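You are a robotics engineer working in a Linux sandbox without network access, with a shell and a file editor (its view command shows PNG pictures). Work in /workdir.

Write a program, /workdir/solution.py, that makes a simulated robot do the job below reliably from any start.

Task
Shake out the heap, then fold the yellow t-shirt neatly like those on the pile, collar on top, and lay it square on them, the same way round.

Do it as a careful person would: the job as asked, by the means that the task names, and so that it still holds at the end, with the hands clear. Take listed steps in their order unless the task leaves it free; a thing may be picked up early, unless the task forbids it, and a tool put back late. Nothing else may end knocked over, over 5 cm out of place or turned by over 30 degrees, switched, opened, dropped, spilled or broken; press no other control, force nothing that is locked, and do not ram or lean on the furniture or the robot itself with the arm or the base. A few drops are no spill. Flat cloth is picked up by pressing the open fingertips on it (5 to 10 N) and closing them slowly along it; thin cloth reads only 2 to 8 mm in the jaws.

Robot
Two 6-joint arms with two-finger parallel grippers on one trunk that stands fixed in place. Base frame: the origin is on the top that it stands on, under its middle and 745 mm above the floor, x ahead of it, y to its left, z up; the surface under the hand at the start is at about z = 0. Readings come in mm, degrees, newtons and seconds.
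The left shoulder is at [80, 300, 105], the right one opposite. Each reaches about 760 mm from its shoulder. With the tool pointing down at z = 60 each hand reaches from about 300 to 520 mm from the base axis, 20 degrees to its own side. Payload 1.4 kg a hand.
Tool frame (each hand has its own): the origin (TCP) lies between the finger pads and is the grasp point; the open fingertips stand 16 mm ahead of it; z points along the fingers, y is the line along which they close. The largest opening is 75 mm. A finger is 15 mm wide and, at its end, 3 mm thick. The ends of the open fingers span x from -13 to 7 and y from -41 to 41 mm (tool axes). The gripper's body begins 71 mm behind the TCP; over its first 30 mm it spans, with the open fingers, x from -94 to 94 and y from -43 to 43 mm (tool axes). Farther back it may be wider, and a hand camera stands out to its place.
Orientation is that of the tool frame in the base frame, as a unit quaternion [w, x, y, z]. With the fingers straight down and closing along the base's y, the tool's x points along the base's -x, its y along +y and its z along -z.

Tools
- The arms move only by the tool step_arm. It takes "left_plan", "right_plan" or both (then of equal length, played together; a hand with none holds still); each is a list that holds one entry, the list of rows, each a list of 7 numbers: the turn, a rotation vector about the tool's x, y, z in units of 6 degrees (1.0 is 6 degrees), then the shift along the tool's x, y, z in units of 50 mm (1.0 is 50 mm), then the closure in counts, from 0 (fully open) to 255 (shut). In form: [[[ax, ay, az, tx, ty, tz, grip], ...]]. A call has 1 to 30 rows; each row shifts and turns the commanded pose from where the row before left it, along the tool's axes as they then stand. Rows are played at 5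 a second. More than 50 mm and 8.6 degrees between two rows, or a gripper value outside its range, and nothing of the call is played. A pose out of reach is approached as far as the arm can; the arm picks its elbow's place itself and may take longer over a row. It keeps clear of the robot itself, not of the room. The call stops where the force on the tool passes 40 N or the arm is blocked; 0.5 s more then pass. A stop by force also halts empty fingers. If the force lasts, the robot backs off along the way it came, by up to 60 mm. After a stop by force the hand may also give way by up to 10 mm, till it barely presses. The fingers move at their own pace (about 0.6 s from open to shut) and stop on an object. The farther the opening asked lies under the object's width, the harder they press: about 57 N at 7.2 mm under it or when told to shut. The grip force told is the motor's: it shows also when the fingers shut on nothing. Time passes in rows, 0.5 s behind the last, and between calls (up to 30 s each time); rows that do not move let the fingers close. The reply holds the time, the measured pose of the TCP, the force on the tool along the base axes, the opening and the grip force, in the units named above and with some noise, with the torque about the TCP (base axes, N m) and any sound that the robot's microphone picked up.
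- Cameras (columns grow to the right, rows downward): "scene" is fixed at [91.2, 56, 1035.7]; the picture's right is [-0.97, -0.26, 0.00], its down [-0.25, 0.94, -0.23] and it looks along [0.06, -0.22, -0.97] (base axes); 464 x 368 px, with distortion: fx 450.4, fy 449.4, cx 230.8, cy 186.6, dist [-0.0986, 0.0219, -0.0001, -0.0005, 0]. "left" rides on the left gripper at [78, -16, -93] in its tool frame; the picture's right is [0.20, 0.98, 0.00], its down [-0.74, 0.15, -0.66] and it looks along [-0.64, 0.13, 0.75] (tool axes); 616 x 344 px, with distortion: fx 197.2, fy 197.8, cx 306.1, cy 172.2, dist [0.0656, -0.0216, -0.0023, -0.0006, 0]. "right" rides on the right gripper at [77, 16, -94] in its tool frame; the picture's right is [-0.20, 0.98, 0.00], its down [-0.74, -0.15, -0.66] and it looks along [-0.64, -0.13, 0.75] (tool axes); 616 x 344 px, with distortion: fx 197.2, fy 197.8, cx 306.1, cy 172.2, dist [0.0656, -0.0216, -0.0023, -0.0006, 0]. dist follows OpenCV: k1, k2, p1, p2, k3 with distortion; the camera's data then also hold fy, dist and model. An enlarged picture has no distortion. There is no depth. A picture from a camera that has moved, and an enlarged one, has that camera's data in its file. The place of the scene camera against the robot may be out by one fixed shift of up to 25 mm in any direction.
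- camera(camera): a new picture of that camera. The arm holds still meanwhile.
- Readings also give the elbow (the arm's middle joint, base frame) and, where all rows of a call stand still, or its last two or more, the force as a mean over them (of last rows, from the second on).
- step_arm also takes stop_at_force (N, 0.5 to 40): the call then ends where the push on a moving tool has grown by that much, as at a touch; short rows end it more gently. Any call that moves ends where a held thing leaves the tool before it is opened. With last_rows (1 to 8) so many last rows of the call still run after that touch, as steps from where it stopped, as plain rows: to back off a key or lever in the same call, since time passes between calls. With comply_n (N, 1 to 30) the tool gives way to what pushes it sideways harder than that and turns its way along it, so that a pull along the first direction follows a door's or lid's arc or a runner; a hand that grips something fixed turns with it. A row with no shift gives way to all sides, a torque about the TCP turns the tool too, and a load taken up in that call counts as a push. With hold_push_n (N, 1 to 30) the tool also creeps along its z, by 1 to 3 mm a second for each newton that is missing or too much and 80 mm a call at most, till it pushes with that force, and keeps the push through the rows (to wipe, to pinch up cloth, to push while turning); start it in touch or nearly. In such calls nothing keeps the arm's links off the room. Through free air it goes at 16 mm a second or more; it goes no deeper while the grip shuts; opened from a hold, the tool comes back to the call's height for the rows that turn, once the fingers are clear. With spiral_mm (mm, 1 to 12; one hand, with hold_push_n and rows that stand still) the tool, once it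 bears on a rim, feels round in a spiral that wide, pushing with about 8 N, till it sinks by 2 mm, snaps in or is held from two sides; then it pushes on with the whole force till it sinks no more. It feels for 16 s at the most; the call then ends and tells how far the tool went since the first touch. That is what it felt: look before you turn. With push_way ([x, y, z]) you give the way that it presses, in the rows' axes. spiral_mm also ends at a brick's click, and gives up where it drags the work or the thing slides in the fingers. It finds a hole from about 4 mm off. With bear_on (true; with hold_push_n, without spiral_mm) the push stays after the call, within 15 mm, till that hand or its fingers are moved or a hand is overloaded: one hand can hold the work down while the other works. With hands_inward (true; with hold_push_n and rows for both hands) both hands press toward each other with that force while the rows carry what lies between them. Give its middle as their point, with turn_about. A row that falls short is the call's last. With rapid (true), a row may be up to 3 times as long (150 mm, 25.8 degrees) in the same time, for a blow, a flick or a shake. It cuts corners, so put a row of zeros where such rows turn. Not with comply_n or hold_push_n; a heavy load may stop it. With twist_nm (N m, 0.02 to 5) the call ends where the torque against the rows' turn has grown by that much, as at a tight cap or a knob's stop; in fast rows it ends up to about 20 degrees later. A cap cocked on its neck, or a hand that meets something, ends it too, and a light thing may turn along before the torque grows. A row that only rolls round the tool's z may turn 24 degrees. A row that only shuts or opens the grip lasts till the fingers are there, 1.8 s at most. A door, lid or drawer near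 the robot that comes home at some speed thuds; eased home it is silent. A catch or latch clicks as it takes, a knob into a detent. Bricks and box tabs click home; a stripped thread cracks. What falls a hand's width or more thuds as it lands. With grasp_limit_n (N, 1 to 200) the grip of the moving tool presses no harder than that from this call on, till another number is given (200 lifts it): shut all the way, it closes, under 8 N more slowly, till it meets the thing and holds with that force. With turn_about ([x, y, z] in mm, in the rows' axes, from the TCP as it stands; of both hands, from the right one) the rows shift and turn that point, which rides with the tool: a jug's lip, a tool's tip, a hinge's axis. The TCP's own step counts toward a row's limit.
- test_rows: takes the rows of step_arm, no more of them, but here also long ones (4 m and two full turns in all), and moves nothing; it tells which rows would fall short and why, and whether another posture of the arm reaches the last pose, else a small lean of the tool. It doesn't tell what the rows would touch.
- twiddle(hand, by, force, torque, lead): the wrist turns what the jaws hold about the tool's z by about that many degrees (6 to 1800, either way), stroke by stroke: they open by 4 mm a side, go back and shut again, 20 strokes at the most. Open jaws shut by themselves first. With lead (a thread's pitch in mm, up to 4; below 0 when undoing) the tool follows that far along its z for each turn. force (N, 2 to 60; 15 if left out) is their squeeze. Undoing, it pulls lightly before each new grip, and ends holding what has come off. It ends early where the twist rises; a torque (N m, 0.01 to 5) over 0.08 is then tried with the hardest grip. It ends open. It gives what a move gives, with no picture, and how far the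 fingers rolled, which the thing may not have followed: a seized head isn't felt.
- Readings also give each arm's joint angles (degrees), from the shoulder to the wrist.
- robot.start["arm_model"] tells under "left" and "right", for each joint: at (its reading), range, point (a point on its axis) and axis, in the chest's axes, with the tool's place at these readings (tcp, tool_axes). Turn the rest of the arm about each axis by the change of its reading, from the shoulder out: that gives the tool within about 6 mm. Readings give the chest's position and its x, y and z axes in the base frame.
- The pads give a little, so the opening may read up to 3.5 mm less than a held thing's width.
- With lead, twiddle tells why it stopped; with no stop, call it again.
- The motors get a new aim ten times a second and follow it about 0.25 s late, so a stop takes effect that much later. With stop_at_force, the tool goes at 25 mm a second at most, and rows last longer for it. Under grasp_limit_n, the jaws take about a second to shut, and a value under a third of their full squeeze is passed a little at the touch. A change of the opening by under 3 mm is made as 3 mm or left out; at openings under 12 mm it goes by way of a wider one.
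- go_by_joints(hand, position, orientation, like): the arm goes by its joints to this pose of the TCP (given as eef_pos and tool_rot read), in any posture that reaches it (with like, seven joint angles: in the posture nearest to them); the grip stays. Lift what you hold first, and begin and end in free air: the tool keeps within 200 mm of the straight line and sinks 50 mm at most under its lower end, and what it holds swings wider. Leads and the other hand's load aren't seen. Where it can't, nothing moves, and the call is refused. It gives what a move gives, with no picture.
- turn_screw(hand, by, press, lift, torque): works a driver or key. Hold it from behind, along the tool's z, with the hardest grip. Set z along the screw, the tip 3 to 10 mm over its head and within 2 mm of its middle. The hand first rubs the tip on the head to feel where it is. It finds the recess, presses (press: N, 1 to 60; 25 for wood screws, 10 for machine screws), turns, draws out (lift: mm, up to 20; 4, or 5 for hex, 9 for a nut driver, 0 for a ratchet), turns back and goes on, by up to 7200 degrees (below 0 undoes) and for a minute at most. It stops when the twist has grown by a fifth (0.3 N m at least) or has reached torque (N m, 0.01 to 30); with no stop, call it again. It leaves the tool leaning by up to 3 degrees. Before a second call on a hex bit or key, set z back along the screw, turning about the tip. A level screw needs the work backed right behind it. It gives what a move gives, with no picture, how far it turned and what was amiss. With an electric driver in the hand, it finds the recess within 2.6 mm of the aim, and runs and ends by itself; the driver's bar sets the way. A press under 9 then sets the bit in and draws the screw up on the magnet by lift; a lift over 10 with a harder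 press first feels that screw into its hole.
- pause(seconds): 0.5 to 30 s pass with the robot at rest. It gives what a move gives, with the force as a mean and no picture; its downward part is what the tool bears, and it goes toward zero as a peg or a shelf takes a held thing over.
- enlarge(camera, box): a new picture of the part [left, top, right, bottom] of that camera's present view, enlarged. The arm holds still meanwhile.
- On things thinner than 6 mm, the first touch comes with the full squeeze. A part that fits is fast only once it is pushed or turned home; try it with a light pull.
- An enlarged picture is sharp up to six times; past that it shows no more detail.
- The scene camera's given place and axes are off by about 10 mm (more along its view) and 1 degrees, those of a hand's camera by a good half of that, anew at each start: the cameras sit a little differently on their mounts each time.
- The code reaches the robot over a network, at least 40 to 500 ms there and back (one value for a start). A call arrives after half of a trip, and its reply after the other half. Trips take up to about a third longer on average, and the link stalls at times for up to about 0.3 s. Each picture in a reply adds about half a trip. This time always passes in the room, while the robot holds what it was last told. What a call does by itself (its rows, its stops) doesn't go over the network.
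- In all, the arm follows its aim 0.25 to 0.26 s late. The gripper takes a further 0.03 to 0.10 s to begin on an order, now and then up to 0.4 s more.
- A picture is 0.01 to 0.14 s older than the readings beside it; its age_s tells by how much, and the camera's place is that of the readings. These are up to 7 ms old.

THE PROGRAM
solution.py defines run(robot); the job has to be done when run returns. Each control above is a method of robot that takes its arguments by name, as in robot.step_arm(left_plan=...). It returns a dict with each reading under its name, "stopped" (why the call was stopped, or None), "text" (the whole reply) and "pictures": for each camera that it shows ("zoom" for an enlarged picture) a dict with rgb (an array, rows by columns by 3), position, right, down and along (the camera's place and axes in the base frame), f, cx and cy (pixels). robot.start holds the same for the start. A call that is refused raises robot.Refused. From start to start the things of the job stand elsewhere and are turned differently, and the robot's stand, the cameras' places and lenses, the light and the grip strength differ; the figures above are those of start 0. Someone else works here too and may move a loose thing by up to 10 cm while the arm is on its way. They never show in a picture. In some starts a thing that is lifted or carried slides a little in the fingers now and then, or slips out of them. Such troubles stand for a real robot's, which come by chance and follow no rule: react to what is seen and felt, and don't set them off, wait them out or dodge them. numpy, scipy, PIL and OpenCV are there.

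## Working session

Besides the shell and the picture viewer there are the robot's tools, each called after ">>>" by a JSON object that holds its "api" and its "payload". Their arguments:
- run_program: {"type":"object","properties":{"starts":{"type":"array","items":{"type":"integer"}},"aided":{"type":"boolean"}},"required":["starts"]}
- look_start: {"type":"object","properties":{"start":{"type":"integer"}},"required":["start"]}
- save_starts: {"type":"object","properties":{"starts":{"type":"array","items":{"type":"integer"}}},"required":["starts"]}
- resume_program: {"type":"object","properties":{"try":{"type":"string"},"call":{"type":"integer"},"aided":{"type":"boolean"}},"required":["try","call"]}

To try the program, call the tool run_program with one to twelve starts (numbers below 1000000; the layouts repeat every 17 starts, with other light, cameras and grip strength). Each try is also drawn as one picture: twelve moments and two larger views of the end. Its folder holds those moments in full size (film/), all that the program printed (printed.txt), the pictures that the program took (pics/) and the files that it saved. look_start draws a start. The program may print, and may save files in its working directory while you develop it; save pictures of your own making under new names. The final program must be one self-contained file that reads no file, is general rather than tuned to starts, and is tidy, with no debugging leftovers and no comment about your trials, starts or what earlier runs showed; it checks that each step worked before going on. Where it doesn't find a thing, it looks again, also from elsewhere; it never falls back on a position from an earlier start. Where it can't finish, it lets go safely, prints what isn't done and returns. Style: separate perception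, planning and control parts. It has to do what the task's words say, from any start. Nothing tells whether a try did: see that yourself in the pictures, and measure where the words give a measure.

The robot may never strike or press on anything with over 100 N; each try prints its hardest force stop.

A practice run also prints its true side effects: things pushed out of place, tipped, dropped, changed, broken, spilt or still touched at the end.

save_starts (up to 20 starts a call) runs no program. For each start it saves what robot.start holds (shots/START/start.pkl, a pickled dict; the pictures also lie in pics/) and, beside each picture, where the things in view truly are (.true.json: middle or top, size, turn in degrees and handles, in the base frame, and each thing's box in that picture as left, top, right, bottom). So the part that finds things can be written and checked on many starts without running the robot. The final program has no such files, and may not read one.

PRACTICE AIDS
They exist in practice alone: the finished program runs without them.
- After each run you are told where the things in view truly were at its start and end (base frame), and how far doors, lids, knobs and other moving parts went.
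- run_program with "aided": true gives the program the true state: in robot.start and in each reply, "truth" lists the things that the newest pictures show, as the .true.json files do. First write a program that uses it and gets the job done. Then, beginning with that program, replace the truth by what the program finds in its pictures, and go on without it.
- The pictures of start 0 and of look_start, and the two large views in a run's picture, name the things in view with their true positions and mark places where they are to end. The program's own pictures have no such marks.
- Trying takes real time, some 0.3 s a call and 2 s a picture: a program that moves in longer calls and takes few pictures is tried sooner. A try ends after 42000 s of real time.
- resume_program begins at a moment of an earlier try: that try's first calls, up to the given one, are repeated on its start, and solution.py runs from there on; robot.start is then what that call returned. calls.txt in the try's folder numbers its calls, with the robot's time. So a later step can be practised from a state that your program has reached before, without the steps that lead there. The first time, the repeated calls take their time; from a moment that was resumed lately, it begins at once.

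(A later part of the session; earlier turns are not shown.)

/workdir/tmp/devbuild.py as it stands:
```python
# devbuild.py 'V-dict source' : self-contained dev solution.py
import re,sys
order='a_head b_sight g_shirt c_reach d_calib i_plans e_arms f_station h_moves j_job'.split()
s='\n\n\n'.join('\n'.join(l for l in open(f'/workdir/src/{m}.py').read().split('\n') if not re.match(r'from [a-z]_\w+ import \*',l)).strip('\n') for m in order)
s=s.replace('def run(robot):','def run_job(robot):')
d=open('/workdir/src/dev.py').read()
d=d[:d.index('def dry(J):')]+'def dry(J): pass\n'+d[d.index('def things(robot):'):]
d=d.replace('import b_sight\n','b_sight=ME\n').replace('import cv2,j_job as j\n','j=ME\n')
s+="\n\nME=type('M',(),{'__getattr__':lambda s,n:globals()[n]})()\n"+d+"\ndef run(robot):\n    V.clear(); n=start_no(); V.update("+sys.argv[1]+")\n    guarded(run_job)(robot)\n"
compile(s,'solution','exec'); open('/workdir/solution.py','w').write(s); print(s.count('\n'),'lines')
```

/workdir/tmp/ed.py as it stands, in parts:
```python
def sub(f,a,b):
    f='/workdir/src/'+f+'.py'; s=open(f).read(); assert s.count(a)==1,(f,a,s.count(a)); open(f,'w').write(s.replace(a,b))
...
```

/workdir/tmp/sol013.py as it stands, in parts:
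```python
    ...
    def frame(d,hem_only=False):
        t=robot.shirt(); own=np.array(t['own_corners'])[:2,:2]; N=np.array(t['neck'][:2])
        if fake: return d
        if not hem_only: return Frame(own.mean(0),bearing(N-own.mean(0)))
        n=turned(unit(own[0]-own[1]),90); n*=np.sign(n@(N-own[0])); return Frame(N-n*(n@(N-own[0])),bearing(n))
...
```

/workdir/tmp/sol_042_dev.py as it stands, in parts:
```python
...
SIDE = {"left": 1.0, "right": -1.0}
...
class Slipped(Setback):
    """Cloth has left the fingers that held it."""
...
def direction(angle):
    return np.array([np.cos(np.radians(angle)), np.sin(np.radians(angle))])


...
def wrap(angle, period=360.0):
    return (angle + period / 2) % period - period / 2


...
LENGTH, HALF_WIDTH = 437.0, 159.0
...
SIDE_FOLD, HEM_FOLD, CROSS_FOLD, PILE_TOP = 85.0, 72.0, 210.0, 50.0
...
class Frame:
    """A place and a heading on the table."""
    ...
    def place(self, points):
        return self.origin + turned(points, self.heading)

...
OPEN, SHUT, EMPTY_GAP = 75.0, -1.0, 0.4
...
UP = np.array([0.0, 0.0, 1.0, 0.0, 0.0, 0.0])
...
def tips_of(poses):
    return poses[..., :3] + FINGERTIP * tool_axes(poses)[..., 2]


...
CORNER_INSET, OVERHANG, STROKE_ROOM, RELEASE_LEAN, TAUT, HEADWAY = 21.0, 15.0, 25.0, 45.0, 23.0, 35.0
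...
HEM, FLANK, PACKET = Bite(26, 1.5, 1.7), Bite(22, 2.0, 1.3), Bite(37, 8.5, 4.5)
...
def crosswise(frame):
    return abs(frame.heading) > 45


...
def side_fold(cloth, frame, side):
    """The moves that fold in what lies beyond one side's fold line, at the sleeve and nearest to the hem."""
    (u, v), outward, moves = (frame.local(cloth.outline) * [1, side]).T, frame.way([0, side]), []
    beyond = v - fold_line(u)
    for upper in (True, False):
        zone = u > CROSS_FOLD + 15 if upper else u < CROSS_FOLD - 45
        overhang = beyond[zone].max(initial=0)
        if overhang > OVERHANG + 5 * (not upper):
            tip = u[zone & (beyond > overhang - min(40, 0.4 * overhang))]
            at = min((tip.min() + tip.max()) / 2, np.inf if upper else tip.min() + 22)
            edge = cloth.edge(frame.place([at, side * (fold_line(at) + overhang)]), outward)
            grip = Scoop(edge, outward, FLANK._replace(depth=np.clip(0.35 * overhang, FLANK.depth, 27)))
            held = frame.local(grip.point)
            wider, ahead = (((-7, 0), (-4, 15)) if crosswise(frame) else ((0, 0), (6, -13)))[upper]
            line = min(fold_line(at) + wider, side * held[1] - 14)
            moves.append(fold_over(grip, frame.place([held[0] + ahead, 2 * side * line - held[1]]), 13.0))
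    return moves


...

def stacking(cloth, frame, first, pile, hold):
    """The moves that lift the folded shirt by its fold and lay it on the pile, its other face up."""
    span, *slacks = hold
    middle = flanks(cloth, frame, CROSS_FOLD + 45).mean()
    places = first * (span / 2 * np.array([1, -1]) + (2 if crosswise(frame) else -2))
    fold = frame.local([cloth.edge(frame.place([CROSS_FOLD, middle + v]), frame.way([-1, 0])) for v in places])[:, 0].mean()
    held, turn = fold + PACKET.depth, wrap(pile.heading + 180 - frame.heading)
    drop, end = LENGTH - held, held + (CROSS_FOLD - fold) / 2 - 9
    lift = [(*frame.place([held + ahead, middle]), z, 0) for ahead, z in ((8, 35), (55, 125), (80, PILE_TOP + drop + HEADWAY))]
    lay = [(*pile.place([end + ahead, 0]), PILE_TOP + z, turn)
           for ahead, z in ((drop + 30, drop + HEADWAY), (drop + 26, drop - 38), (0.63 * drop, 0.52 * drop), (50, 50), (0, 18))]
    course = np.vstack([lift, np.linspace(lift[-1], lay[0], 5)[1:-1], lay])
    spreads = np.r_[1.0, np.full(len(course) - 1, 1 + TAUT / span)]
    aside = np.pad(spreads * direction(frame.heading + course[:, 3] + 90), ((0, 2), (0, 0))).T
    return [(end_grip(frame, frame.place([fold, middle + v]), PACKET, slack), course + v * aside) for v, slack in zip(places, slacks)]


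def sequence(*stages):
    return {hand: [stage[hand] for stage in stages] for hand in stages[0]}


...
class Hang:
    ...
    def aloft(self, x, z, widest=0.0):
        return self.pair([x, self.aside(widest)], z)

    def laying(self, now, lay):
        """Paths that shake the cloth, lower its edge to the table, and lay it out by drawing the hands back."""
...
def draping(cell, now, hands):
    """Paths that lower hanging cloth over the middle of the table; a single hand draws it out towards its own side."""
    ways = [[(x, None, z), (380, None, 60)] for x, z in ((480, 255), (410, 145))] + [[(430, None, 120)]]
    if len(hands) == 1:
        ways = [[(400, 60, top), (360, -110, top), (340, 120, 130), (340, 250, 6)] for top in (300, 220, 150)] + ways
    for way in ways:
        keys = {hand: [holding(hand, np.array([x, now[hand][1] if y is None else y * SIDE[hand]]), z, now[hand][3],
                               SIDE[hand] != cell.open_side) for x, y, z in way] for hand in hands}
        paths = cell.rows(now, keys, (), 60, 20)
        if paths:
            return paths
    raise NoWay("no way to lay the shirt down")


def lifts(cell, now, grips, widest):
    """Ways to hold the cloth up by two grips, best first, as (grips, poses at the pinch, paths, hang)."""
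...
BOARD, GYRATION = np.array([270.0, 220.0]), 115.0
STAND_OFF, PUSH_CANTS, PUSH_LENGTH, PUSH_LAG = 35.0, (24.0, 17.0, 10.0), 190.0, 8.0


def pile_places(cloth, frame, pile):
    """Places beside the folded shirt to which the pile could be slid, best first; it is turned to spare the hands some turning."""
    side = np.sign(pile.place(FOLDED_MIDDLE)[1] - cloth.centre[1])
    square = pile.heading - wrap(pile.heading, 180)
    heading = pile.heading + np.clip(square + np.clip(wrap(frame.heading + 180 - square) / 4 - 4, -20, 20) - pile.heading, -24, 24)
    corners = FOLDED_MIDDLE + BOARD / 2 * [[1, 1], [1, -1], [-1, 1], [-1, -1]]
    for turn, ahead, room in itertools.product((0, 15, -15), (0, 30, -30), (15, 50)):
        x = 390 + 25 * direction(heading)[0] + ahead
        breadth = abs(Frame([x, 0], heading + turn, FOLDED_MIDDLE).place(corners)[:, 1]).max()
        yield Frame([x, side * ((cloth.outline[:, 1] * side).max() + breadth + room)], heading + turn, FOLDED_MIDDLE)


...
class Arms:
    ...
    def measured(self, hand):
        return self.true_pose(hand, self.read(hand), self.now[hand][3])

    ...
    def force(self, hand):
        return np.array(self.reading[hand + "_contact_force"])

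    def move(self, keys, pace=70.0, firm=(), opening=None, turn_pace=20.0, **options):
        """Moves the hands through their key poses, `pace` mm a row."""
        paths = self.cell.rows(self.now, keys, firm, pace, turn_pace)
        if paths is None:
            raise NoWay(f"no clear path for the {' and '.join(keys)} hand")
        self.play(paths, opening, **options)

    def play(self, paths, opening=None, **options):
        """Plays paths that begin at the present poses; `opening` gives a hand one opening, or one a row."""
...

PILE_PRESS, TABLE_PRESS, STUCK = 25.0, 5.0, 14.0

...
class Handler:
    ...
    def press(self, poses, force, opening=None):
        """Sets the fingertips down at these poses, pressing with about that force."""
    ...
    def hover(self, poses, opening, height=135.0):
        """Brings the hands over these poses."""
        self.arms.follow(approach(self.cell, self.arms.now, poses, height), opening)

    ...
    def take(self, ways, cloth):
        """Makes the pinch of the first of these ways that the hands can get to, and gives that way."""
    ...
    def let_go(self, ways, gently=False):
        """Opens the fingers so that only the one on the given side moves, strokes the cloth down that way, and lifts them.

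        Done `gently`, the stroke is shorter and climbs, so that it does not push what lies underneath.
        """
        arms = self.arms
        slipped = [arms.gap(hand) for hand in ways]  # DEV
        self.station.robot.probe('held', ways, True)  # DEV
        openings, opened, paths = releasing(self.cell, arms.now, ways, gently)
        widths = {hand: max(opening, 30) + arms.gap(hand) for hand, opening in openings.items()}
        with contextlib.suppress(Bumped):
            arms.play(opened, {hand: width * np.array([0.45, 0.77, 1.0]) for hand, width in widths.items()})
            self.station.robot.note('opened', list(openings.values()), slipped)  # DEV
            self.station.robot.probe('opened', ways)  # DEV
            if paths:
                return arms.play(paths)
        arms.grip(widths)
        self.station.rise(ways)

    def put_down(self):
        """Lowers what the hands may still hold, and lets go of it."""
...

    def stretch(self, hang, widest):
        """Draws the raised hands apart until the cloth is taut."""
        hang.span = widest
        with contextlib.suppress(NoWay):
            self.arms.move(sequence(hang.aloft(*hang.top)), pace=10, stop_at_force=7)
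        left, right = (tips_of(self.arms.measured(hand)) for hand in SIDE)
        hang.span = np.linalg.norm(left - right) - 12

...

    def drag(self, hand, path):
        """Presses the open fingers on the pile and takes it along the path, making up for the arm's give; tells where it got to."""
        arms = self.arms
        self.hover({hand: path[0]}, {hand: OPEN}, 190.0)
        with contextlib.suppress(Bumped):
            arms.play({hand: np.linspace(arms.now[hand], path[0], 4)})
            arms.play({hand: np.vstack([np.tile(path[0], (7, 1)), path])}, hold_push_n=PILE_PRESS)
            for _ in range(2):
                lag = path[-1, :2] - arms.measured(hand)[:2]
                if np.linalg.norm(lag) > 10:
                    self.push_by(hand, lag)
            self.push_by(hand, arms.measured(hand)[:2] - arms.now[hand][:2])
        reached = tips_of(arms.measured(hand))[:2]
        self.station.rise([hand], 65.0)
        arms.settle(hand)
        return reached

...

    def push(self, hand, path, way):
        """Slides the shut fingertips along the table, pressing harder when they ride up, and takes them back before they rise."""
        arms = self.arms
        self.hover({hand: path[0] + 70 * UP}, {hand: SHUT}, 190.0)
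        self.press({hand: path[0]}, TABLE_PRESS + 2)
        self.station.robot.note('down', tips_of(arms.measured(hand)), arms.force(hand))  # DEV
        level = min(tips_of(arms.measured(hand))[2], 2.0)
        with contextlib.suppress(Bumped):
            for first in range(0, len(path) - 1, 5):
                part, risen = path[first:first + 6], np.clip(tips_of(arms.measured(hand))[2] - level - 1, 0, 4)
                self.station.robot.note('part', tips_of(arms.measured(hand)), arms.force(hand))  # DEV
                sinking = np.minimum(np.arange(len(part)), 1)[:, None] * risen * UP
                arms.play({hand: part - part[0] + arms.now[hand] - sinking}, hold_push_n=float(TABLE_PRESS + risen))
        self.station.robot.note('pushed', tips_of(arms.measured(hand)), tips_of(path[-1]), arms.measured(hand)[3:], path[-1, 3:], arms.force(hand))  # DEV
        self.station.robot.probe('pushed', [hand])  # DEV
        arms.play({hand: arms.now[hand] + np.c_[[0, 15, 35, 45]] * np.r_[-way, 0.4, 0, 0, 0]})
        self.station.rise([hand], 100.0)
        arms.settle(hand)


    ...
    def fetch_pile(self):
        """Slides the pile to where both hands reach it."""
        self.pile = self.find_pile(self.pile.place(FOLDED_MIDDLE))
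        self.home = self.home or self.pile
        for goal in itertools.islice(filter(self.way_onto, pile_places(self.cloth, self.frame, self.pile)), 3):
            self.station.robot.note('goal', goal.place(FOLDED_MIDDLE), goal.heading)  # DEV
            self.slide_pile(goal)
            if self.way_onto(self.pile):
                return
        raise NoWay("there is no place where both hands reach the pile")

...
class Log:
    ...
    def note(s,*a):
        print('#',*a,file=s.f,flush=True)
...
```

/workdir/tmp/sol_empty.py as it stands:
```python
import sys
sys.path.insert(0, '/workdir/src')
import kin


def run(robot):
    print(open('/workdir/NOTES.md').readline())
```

```bash
cd /workdir/tmp; cat ed.py; cat > e52.py <<'EOF'
from ed import *
sub('i_plans','''        if overhang > OVERHANG + 5 * (not upper):''','''        if overhang > OVERHANG + 13 * (not upper):''')
sub('i_plans','''def stacking(cloth, frame, first, pile, hold):''','''def swing(frame, first):
    """How far the folded shirt swings round while it is laid on the pile, since its two flaps are unlike."""
    return first * (4.0 if crosswise(frame) else -7.0)


def stacking(cloth, frame, first, pile, hold):''')
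sub('i_plans','''    held, turn = fold + PACKET.depth, wrap(pile.heading + 180 - frame.heading)
    drop, end = LENGTH - held, held + (CROSS_FOLD - fold) / 2 - 9
''','''    held = fold + PACKET.depth
    drop, end = LENGTH - held, held + (CROSS_FOLD - fold) / 2 - 9
    aim = Frame(pile.place([end, 0]), pile.heading - swing(frame, first))
    turn = wrap(aim.heading + 180 - frame.heading)
''')
sub('i_plans','''    lay = [(*pile.place([end + ahead, 0]), PILE_TOP + z, turn)''','''    lay = [(*aim.place([ahead, 0]), PILE_TOP + z, turn)''')
sub('i_plans','''def pile_places(cloth, frame, pile):''','''def pile_places(cloth, frame, first, pile):''')
sub('i_plans','''    heading = pile.heading + np.clip(square + np.clip(wrap(frame.heading + 180 - square) / 4 - 4, -20, 20) - pile.heading, -24, 24)
''','''    handy = square + np.clip(wrap(frame.heading + 180 - square) / 4 - 4, -20, 20) + swing(frame, first)
    heading = pile.heading + np.clip(handy - pile.heading, -24, 24)
''')
sub('j_job','pile_places(self.cloth, self.frame, self.pile)','pile_places(self.cloth, self.frame, self.first_side, self.pile)')
sub('i_plans','(24.0, 17.0, 10.0)','(21.0, 15.0, 9.0)')
sub('i_plans','''    ways = [[(x, None, z), (380, None, 60)] for x, z in ((480, 255), (410, 145))] + [[(430, None, 120)]]
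''','''    ways = [[(x, None, z), (near, None, 40)] for near in (230, 300, 380) for x, z in ((480, 255), (410, 145))] + [[(430, None, 120)]]
''')
sub('h_moves','PILE_PRESS, TABLE_PRESS, STUCK = 25.0, 5.0, 14.0','PILE_PRESS, TABLE_PRESS, STUCK, SKIM = 25.0, 7.0, 14.0, 2.5')
part('h_moves','    def stretch(self, hang, widest):','    def drag(self, hand, path):','''    def slack_span(self):
        """A little less than the distance between the hands' fingertips."""
        left, right = (tips_of(self.arms.measured(hand)) for hand in SIDE)
        return np.linalg.norm(left - right) - 12

    def stretch(self, hang, widest):
        """Draws the raised hands apart until the cloth is taut."""
        hang.span = widest
        with contextlib.suppress(NoWay):
            self.arms.move(sequence(hang.aloft(*hang.top)), pace=10, stop_at_force=7)
        hang.span = self.slack_span()

    def shake_out(self, pairs, cloth, lay):
        """Holds the cloth up by the first pair of grips that can be made, shakes it and lays it out."""
        ways = (way for grips in pairs for way in lifts(self.cell, self.arms.now, grips, lay.widest))
        _, _, paths, hang = self.take(ways, cloth)
        try:
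            try:
                self.arms.play(paths)
            except Bumped:
                self.station.robot.note('Bumped aloft', self.arms.now)  # DEV
                hang.span = self.slack_span()
            if lay.widest:
                self.stretch(hang, lay.widest)
            self.station.robot.note('span', hang.span)  # DEV
            self.arms.play(hang.laying(self.arms.now, lay))
        except Setback as trouble:
            self.put_down()
            raise Slipped(trouble)
        self.let_go({hand: direction(lay.stroke * side) for hand, side in SIDE.items()})

''')
sub('h_moves','''        arms = self.arms
        self.hover({hand: path[0]}, {hand: OPEN}, 190.0)
        with contextlib.suppress(Bumped):
            arms.play({hand: np.linspace(arms.now[hand], path[0], 4)})
            arms.play({hand: np.vstack([np.tile(path[0], (7, 1)), path])}, hold_push_n=PILE_PRESS)
''','''        arms, path = self.arms, path + 8 * UP
        self.hover({hand: path[0]}, {hand: OPEN}, 190.0)
        with contextlib.suppress(Bumped):
            arms.play({hand: np.linspace(arms.now[hand], path[0], 4)})
            self.station.robot.note('over pile', tips_of(arms.measured(hand)), arms.force(hand))  # DEV
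            arms.play({hand: np.tile(path[0], (8, 1))}, hold_push_n=PILE_PRESS / 2)
            self.station.robot.note('on pile', tips_of(arms.measured(hand)), arms.force(hand))  # DEV
            arms.play({hand: np.vstack([np.tile(path[0], (7, 1)), path])}, hold_push_n=PILE_PRESS)
''')
part('h_moves','    def push(self, hand, path, way):',"        self.station.robot.note('pushed'",'''    def skim(self, hand, path):
        """Takes fingertips that press on the table along the path just above it, a little higher where they rub."""
        arms = self.arms
        level = min(tips_of(arms.measured(hand))[2], 4.0) + SKIM
        highest, rise = level + 3, level + 1 - tips_of(arms.now[hand])[2]
        marks = [0, *range(6, len(path) - 2, 3), len(path) - 1]
        for first, last in zip(marks, marks[1:]):
            part = path[first:last + 1] - path[first] + arms.now[hand]
            arms.play({hand: part + np.minimum(np.arange(len(part)), 1)[:, None] * rise * UP})
            height, rub = tips_of(arms.measured(hand))[2], arms.force(hand)[2]
            self.station.robot.note('part', round(level, 1), tips_of(arms.measured(hand)), arms.force(hand))  # DEV
            if rub > TABLE_PRESS:
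                level = np.clip(height + 1, level, highest)
            rise = np.clip(0.8 * (level - height), -3, 3) + 0.15 * (rub - 2) * (rub > TABLE_PRESS)

    def push(self, hand, path, way):
        """Slides the shut fingertips along the table, and takes them back before they rise."""
        arms = self.arms
        self.hover({hand: path[0] + 70 * UP}, {hand: SHUT}, 190.0)
        self.press({hand: path[0]}, TABLE_PRESS)
        self.station.robot.note('down', tips_of(arms.measured(hand)), arms.force(hand))  # DEV
        with contextlib.suppress(Bumped):
            self.skim(hand, path)
''')
EOF
python e52.py; grep -n "class Frame" -A22 ../src/*.py | head -50; grep -n "TABLE_PRESS" ../src/*.py
```

```text
def sub(f,a,b):
    f='/workdir/src/'+f+'.py'; s=open(f).read(); assert s.count(a)==1,(f,a,s.count(a)); open(f,'w').write(s.replace(a,b))
def part(f,a,b,new):
    f='/workdir/src/'+f+'.py'; s=open(f).read(); i=s.index(a); j=s.index(b,i) if b else len(s); open(f,'w').write(s[:i]+new+s[j:])
../src/g_shirt.py:15:class Frame:
../src/g_shirt.py-16-    """A place and a heading on the table."""
../src/g_shirt.py-17-
../src/g_shirt.py-18-    def __init__(self, point, heading, local=(0.0, 0.0)):
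../src/g_shirt.py-19-        self.origin, self.heading = point - turned(local, heading), float(heading)
../src/g_shirt.py-20-
../src/g_shirt.py-21-    def place(self, points):
../src/g_shirt.py-22-        return self.origin + turned(points, self.heading)
../src/g_shirt.py-23-
../src/g_shirt.py-24-    def local(self, points):
../src/g_shirt.py-25-        return turned(np.asarray(points) - self.origin, -self.heading)
../src/g_shirt.py-26-
../src/g_shirt.py-27-    def way(self, local):
../src/g_shirt.py-28-        return unit(turned(local, self.heading))
../src/g_shirt.py-29-
../src/g_shirt.py-30-
../src/g_shirt.py-31-def fold_line(u):
../src/g_shirt.py-32-    """The v of a side's fold: inside the pile's edge, and more so at the hem, since the cloth spreads when it is turned over."""
../src/g_shirt.py-33-    return np.interp(u, [0, 280], [HEM_FOLD, SIDE_FOLD])
../src/g_shirt.py-34-
../src/g_shirt.py-35-
../src/g_shirt.py-36-def pattern(sides=(), start=0.0, end=LENGTH, line=fold_line):
../src/g_shirt.py-37-    """Points round a shirt whose `sides` (1, -1) are folded in, and of which u = `start` to `end` is left."""
../src/h_moves.py:6:PILE_PRESS, TABLE_PRESS, STUCK, SKIM = 25.0, 7.0, 14.0, 2.5
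../src/h_moves.py:242:            if rub > TABLE_PRESS:
../src/h_moves.py:244:            rise = np.clip(0.8 * (level - height), -3, 3) + 0.15 * (rub - 2) * (rub > TABLE_PRESS)
../src/h_moves.py:250:        self.press({hand: path[0]}, TABLE_PRESS)
```

```bash
cd /workdir; cat src/f_station.py; cat src/g_shirt.py
```

```text
from d_calib import *
from e_arms import *
from i_plans import *
# =============================================================================
# Control: looking and calibrating
# =============================================================================

GLANCES = ((380, 320, 90, 40), (360, 310, 105, 45), (380, 280, 45, 20))
SPOTS = ((385, 250, None), (370, 250, -90), (460, 240, 0), (470, 180, None), (430, 110, 80), (480, -40, -40),
         (320, -130, 30), (270, 30, -20), (380, 20, -90))


class Station:
    """The robot's senses and its basic moves."""

    def __init__(self, robot):
        self.robot = robot
        self.arms = Arms(robot)
        self.cell = self.arms.cell
        self.calibration = Calibration(View(robot.start["pictures"]["scene"]))

    def travel(self, targets, height=130.0, opening=None):
        """Brings empty hands to new poses over the top of what lies on the table."""
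        for more in (0.0, 60.0):
            legs = self.cell.route(self.arms.now, targets, height + more)
            if legs is None:
                break
            with contextlib.suppress(Bumped):
                return self.arms.follow(legs, opening)
        raise NoWay(f"no clear path for the {' and '.join(targets)} hand")

    def rise(self, hands, height=60.0):
        """Moves the hands straight up, or down if the height is below 0, as far as there is room."""
        for share in (1.0, 0.6, 0.3):
            with contextlib.suppress(NoWay):
                return self.arms.move({hand: [self.arms.now[hand] + share * height * UP] for hand in hands}, pace=20.0)

    def park(self, hands=tuple(SIDE)):
        away = {hand: park_pose(hand) for hand in hands if abs(self.arms.now[hand] - park_pose(hand)).max() > 25}
        if away:
            self.travel(away)

    def stand_clear(self, hand):
        """Takes both hands away from the pile while it stands before this one."""
        self.travel({hand: pose([300, 480 * SIDE[hand]], 170, 40 * SIDE[hand], 20), OTHER[hand]: park_pose(OTHER[hand])}, 170)

    def withdraw(self):
        self.travel({hand: park_pose(hand) + 100 * (side == self.cell.open_side) * UP for hand, side in SIDE.items()}, 170,
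                    dict.fromkeys(SIDE, OPEN))

    def other_arm(self, hand):
        return self.cell.obstacle(OTHER[hand], self.arms.now[OTHER[hand]])

    def picture(self, camera):
        return self.robot.camera(camera=camera)["pictures"][camera]

    def scene(self):
        return self.calibration.scene_view(self.picture("scene"))

    def zoom(self, scene, middle, scale):
        half = scene.size / scale / 2
        middle = np.clip(middle, half, scene.size - half)
        box = [int(round(v)) for v in (*(middle - half), *(middle + half))]
        return self.calibration.scene_view(self.robot.enlarge(camera="scene", box=box)["pictures"]["zoom"])

    def hand_view(self, hand):
        return self.calibration.hand_view(self.picture(hand), hand, self.arms.read(hand), self.arms.gap(hand))

    def view_from_above(self, hand, point, radius=PILE_RADIUS):
        for target in viewing_poses(self.cell, hand, point, radius, self.other_arm(hand)):
            with contextlib.suppress(NoWay):
                self.travel({hand: target}, 190, {hand: SHUT})
                return self.hand_view(hand)
        raise NoWay("the hand's camera cannot get over what it should see")

    def scene_map(self, colour, z, scale=3.2):
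        """The level z, from the scene picture and enlarged tiles of the shirt of that colour."""
        scene = self.scene()
        pixels = scene.pixels(at_height(Cloth([TableMap([scene], z)], colour).outline, z))
        low, high = np.maximum(pixels.min(0) - 6, 0), np.minimum(pixels.max(0) + 6, scene.size)
        counts = np.ceil((high - low) / (scene.size / scale - 3)).astype(int)
        tiles = [self.zoom(scene, low + (high - low) * (np.array(tile) + 0.5) / counts, scale) for tile in np.ndindex(*counts)]
        return TableMap([scene, *tiles], z)

    def look(self, z=4.0):
        """The yellow shirt on the table; a hand's camera shows what the scene camera's view cuts off."""
        self.park()
        maps = [self.scene_map(yellow, z)]
        cloth = Cloth(maps)
        for _ in range(2):
            cut = cloth.outline[largest_patch(~lookup(cloth.seen, cloth.outline))]
            if len(cut) < 25:
                break
            point = cut.mean(0) + 30 * unit(cut.mean(0) - cloth.centre)
            hand = "left" if point[1] + 100 * self.cell.open_side > 0 else "right"
            with contextlib.suppress(NoWay):
                maps.append(TableMap([self.view_from_above(hand, point, 70.0)], z))
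                cloth = Cloth(maps)
                self.park()
        return cloth

    def look_at_pile(self, hand, place, colour, z):
        """The top shirt of the pile near a place; that hand's camera shows what the scene camera cannot."""
        maps, rim = [], place + PILE_RADIUS * direction(np.arange(0, 360, 30)).T
        if abs(place[1]) < 380:
            with contextlib.suppress(Setback):
                self.stand_clear(hand)
                maps.append(self.scene_map(colour, z))
        if not maps or not lookup(maps[0].seen, rim).all():
            maps.append(TableMap([self.view_from_above(hand, place)], z))
        return Cloth(maps, colour)

    def spot_pile(self):
        """Glances to both sides with the hand cameras; gives the hand on the pile's side and about where the pile is."""
        for x, y, spin, way in GLANCES:
            self.travel({hand: np.array([x, y * side, 150, spin * side, *(60 * direction(way * side))])
                         for hand, side in SIDE.items()})
            found = {hand: patch_in(View(self.picture(hand)), pink, PILE_TOP + 20) for hand in SIDE}
            self.robot.note('spotted', found)  # DEV
            hand = max(found, key=lambda hand: found[hand][0])
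            if found[hand][0] > 3000:
                way = found[hand][1] - foot(hand)
                return hand, foot(hand) + np.clip(np.linalg.norm(way), 300, 400) * unit(way)
        raise Setback("the pile is nowhere to be seen")

    def touch_table(self, hand):
        """Lowers the shut fingers until they meet the table."""
        above = self.arms.now[hand] - (tips_of(self.arms.now[hand])[2] - 34) * UP
        if self.arms.now[hand][2] > above[2] + 10:
            self.arms.move({hand: [above]}, pace=20.0, firm=[0])
        self.arms.play({hand: above - np.linspace(0, tips_of(above)[2] + 16, 12)[:, None] * UP}, stop_at_force=6)
        tcp, axes = self.arms.read(hand)
        if self.arms.reading["stopped"] and tcp[2] + FINGERTIP * axes[2, 2] < 30:
            self.calibration.add_touch(hand, (tcp, axes))

    def sight_fingertips(self, hand, scene):
        tool, tip = self.arms.read(hand), tips_of(self.arms.now[hand])
        if scene.shows(tip, 4):
            zoom = self.zoom(scene, scene.pixels(tip), 4.5)
            pixel = find_fingertips(zoom, *tool)
            if pixel is not None:
                self.calibration.add_sighting(hand, tool, zoom.rays(pixel)[0])

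    def calibrate(self, pile):
        """Shows the fingertips to the scene camera and touches the table with them, clear of shirt and pile."""
        self.park()
        scene = self.scene()
        cloth = Cloth([TableMap([scene])])
        for hand, side in SIDE.items():
            for x, y, way in SPOTS:
                spot = np.array([x, y * side])
                bare = lookup(cloth.inside, spot) < -85
                tip = np.array([*spot, (36.0 if way is None else 70.0) if bare else 150.0])
                if way is None:
                    target = on_tips(pose(spot, tip[2], bearing(spot - foot(hand)), 6.0)) if bare else None
                else:
                    target = showing_pose(self.cell, hand, tip, way * side, scene.position, self.other_arm(hand))
                if target is None:
                    continue
                balls = self.cell.obstacle(hand, target)[0]
                over = np.maximum(lookup(cloth.inside, balls) + 30, PILE_RADIUS - np.linalg.norm(balls[:, :2] - pile, axis=1))
                if bare and ((balls[:, 2] - BALL_RADII < 100) & (over + BALL_RADII > 0))[:-1].any():
                    bare, target = False, target + (150.0 - tip[2]) * UP
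                with contextlib.suppress(Setback):
                    self.travel({hand: target}, opening={hand: SHUT})
                    if way is not None:
                        self.sight_fingertips(hand, scene)
                    if bare:
                        self.touch_table(hand)
            self.park([hand])
        self.calibration.fit()
        self.arms.set_offsets(self.calibration.offsets)

    def survey(self, cloth, frame, count):
        """Betters the calibration by looking at the shirt's flat edge with the hands' cameras."""
        points, outward = flat_edge(cloth, frame)
        if len(points) < 25:
            return
        shots = {hand: [] for hand in SIDE}
        for hand in SIDE:
            for target in survey_poses(self.cell, hand, self.arms.now, points, outward, count):
                with contextlib.suppress(NoWay):
                    self.travel({hand: target}, 90, {hand: OPEN})
                    shots[hand].append((self.arms.read(hand), self.picture(hand)))
            self.park([hand])
        self.calibration.add_survey(shots, points, outward)
        self.arms.set_offsets(self.calibration.offsets)
        self.robot.keep('state', self.cell.offsets, self.calibration.values)  # DEV
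        self.robot.note('survey', [len(e) for e in self.calibration.evidence.values()], self.calibration.values * Calibration.SPREAD)  # DEV
from b_sight import *
# =============================================================================
# Perception: the shirt's shape
# =============================================================================
# Points of a shirt are (u, v): u runs from the hem to the collar, v across from the middle.

LENGTH, HALF_WIDTH = 437.0, 159.0
HALF_OUTLINE = np.array([(0, HALF_WIDTH), (257, HALF_WIDTH), (255, 201), (333, 243), (392, 139), (426, 61), (LENGTH, 50),
                         (426, 28), (423, 0)])
FLOWER, CUFF, EDGE_HEIGHT = np.array([290.0, 0.0]), np.array([300.0, 240.0]), 3.0
SIDE_FOLD, HEM_FOLD, CROSS_FOLD, PILE_TOP = 85.0, 72.0, 210.0, 50.0
FOLDED_MIDDLE, FOLDED_SIZE = np.array([(CROSS_FOLD + LENGTH) / 2, 0.0]), np.array([LENGTH - CROSS_FOLD, 188.0])


class Frame:
    """A place and a heading on the table."""

    def __init__(self, point, heading, local=(0.0, 0.0)):
        self.origin, self.heading = point - turned(local, heading), float(heading)

    def place(self, points):
        return self.origin + turned(points, self.heading)

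    def local(self, points):
        return turned(np.asarray(points) - self.origin, -self.heading)

    def way(self, local):
        return unit(turned(local, self.heading))


def fold_line(u):
    """The v of a side's fold: inside the pile's edge, and more so at the hem, since the cloth spreads when it is turned over."""
    return np.interp(u, [0, 280], [HEM_FOLD, SIDE_FOLD])


def pattern(sides=(), start=0.0, end=LENGTH, line=fold_line):
    """Points round a shirt whose `sides` (1, -1) are folded in, and of which u = `start` to `end` is left."""
    mask = np.zeros((500, 460), np.uint8)
    cv2.fillPoly(mask, [(np.vstack([HALF_OUTLINE, HALF_OUTLINE[::-1] * [1, -1]]) + [10, 250]).astype(np.int32)], 1)
    mask[:, :int(start) + 10] = mask[:, int(end) + 11:] = 0
    for side in sides:
        mask[(np.arange(500)[:, None] - 250) * side > line(np.arange(460) - 10)] = 0
    return cv2.findContours(mask, cv2.RETR_EXTERNAL, cv2.CHAIN_APPROX_NONE)[0][0][::8, 0] - [10.0, 250.0]


STRIP, FOLDED = pattern((1, -1)), pattern((1, -1), CROSS_FOLD)
PILED = FOLDED_MIDDLE + 0.96 * (pattern((1, -1), CROSS_FOLD, line=lambda u: FOLDED_SIZE[1] / 2 + 0 * u) - FOLDED_MIDDLE)
SKIRT = pattern()[pattern()[:, 0] < 220]


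def match(patch, points, guess, shift=80, turn=25, pivot=None):
    """The frame near `guess` that lays a pattern's points on the outline, and the share of them that lie on it."""
    middle = points.mean(0) if pivot is None else pivot
    steps = np.arange(-shift, shift + 1, 10.0)
    places = guess.place(middle) + np.stack(np.meshgrid(steps, steps), -1).reshape(-1, 2)
    trials = []
    for heading in guess.heading + np.arange(-turn, turn + 1, 5.0):
        laid = places[:, None] + turned(points - middle, heading)
        score = np.where(lookup(patch.seen, laid), np.exp(-(lookup(patch.inside, laid) / 12)**2), 0.5).mean(1)
        trials.append((score.max(), *places[score.argmax()], heading))

    def misses(values):
        cells = Frame(values[:2], values[2], middle).place(shown) - MAP_ORIGIN
        return ndimage.map_coordinates(patch.inside, cells.T, float, order=1, mode="nearest")

    values = np.array(max(trials)[1:])
    shown = points[lookup(patch.seen, Frame(values[:2], values[2], middle).place(points))]
    if len(shown) < len(points) / 4:
        return guess, 0.0
    values = least_squares(misses, values, loss="cauchy", f_scale=6.0, x_scale=[3.0, 3.0, 1.0]).x
    return Frame(values[:2], wrap(values[2]), middle), float((abs(misses(values)) < 10).mean())


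def has_seam(cloth, frame):
    """Whether a darker line runs along the edge that the frame takes for the hem."""
    edge = np.array([cloth.edge(frame.place([0, v]), frame.way([-1, 0]), 3.0, 25.0) for v in range(-130, 131, 10)])
    points = edge[:, None, None] + turned(np.stack(np.meshgrid(range(2, 32), range(-4, 5, 2)), -1), frame.heading)
    green = cv2.GaussianBlur(cloth.rgb[..., 1].astype(np.float32), (0, 0), 0.8)
    shade = ndimage.map_coordinates(green, np.moveaxis(points - MAP_ORIGIN, -1, 0), order=1).mean(1)
    dips = np.minimum(shade[:, :-8], shade[:, 8:]) / np.maximum(shade[:, 4:-4], 1) - 1
    return np.median(ndimage.maximum_filter1d(dips, 3, axis=1), 0).max() > 0.04


def find_skirt(cloth, guess):
    """The frame of a shirt whose hem and lower flanks lie flat, or None."""
    found = [match(cloth, SKIRT, guess, 40, 10)]
    found += [match(cloth, SKIRT, Frame(cloth.centre, heading, SKIRT.mean(0)), 180, 45) for heading in range(0, 360, 90)]
    found = [(frame, fit) for frame, fit in found if fit > 0.7 and lookup(cloth.inside, frame.place(SKIRT.mean(0))) > 40]
    return max(found, key=lambda one: one[1] + 0.35 * has_seam(cloth, one[0]))[0] if found else None


def without_fold(side):
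    """The part of the outline that stays where it is when that side is folded in."""
    points = pattern([side])
    return points[points[:, 1] * side < fold_line(points[:, 0]) - 8]


def without_corner(points, side):
    return points[(points[:, 0] > 180) | (points[:, 1] * side < 0)]


def lies_spread(cloth, frame, side):
    """Whether the hem's corner and the sleeve on that side lie spread out, as far as they are seen."""
    points = frame.place(np.array([(22, HALF_WIDTH - 27), (80, HALF_WIDTH - 21), (305, 190)]) * [1, side])
    return ((lookup(cloth.inside, points) > 0) | ~lookup(cloth.seen, points)).all()


def flat_edge(cloth, frame):
    """Points on the outline of the shirt's lower part, which lies flat, and the outward directions there."""
    outline = ndimage.gaussian_filter1d(cloth.outline, 2, axis=0, mode="wrap")
    (u, v), chosen = frame.local(outline).T, ndimage.minimum_filter1d(lookup(cloth.seen, outline), 20, mode="wrap")
    hem, flank = (abs(u) < 15) & (abs(v) < HALF_WIDTH - 15), (abs(abs(v) - HALF_WIDTH) < 12) & (u > 15) & (u < 160)
    chosen = np.flatnonzero(chosen & (hem | flank))[::6]
    outward = turned(np.where(hem[:, None], [-1, 0], np.sign(v)[:, None] * [0, 1]), frame.heading)
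    return at_height(outline[chosen], EDGE_HEIGHT), at_height(outward[chosen], 0.0)


def patch_in(view, colour, z):
    """The area and the middle of the patch of that colour, taken to lie at height z."""
    try:
        top = Cloth([TableMap([view], z)], colour)
    except Setback:
        return 0.0, None
    return top.area, top.centre


def folded_frame(top, guess=None):
    """The frame of a folded shirt that lies face up, by its outline and its print or a guess, and how well it fits."""
    if top.flower is not None:
        return match(top, PILED, Frame(top.flower, 0.0, FLOWER), 10, 180, FLOWER)
    if guess is None:
        raise Setback("the print of the folded shirt does not show")
    return match(top, PILED, Frame(top.centre, guess.heading, FOLDED_MIDDLE), 20, 30)


def margins(top, pile):
    """By how much a shirt reaches beyond the pile's fold, first flank, collar and second flank; slivers do not count."""
    core = pile.local(np.argwhere(top.inside >= min(10, top.inside.max())) + MAP_ORIGIN)
    low, high = np.percentile(core, [0.3, 99.7], axis=0) - FOLDED_MIDDLE
    return np.r_[-low, high] + 10 - np.tile(FOLDED_SIZE / 2, 2)
```

```bash
cd /workdir; python tmp/devbuild.py 'hangs=6,once=1' && cd tmp && (timeout 500 python drybuilt.py /workdir/solution.py 0 > /tmp/d0.txt 2>&1 & timeout 500 python drybuilt.py /workdir/solution.py 3 > /tmp/d3.txt 2>&1; wait; tail -5 /tmp/d0.txt /tmp/d3.txt)
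```

```text
2486 linestail: option used in invalid context -- 5
```

```bash
cd /workdir/tmp; tail -n 8 /tmp/d0.txt; tail -n 8 /tmp/d3.txt; cat drybuilt.py | head -70
```

```text
0 sim 423.0 cpu 95.7 The shirt lies folded on the pile. []
3 sim 371.4 cpu 107.8 The shirt lies folded on the pile. []
# drybuilt.py FILE starts : dry run of a merged (dev or tidy) build with made-up looks
import sys,os,time,importlib.util,inspect
sys.path[:0]=['/workdir/tmp','/workdir/src']
import fake,dev,lm
sp=importlib.util.spec_from_file_location('sol',sys.argv[1]);m=importlib.util.module_from_spec(sp);sp.loader.exec_module(m)
for k in ('j_job','f_station'): sys.modules[k]=m
tidy=not hasattr(m,'run_job')
if tidy:
    init=m.Job.__init__
    def hook(J,robot):
        init(J,robot); dev.dry(J)
        for k,name in dict(hang_by_tips='cuff',hang_by_hem='hem',hang_by_flank='flank',fold_sides='side').items():
            def wrap(f=getattr(J,k),name=name):
                def g(*a): robot.name=name; return f(*a)
                return g
            setattr(J,k,wrap())
    m.Job.__init__=hook; run=dev.guarded(m.run)
else: m.dry=dev.dry; run=m.run
for n in map(int,sys.argv[2:]):
    d=f'/workdir/tmp/f_start{n}';os.system('rm -rf '+d);os.makedirs(d);os.chdir(d);f=fake.Fake(n);t=time.time()
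    so=sys.stdout;sys.stdout=open('out.txt','w');run(f);sys.stdout.close();sys.stdout=so
    L=open('log.txt').read(); print(n,'sim',f.r['time_s'],'cpu',round(time.time()-t,1),open('out.txt').read().strip(),[l.strip()[:110] for l in L.strip().split('\n') if 'File "' in l or 'Error' in l or 'etback' in l])
```

```bash
cd /workdir; cp -r src tmp/src044; cp solution.py tmp/sol_044_dev.py; python -c "
L=[3,4,6,7,9,10,14,16]
print([(n,n%17,'L' if n%17 in L else 'R') for n in range(221,240)])"
```

```text
[(221, 0, 'R'), (222, 1, 'R'), (223, 2, 'R'), (224, 3, 'L'), (225, 4, 'L'), (226, 5, 'R'), (227, 6, 'L'), (228, 7, 'L'), (229, 8, 'R'), (230, 9, 'L'), (231, 10, 'L'), (232, 11, 'R'), (233, 12, 'R'), (234, 13, 'R'), (235, 14, 'L'), (236, 15, 'R'), (237, 16, 'L'), (238, 0, 'R'), (239, 1, 'R')]
```

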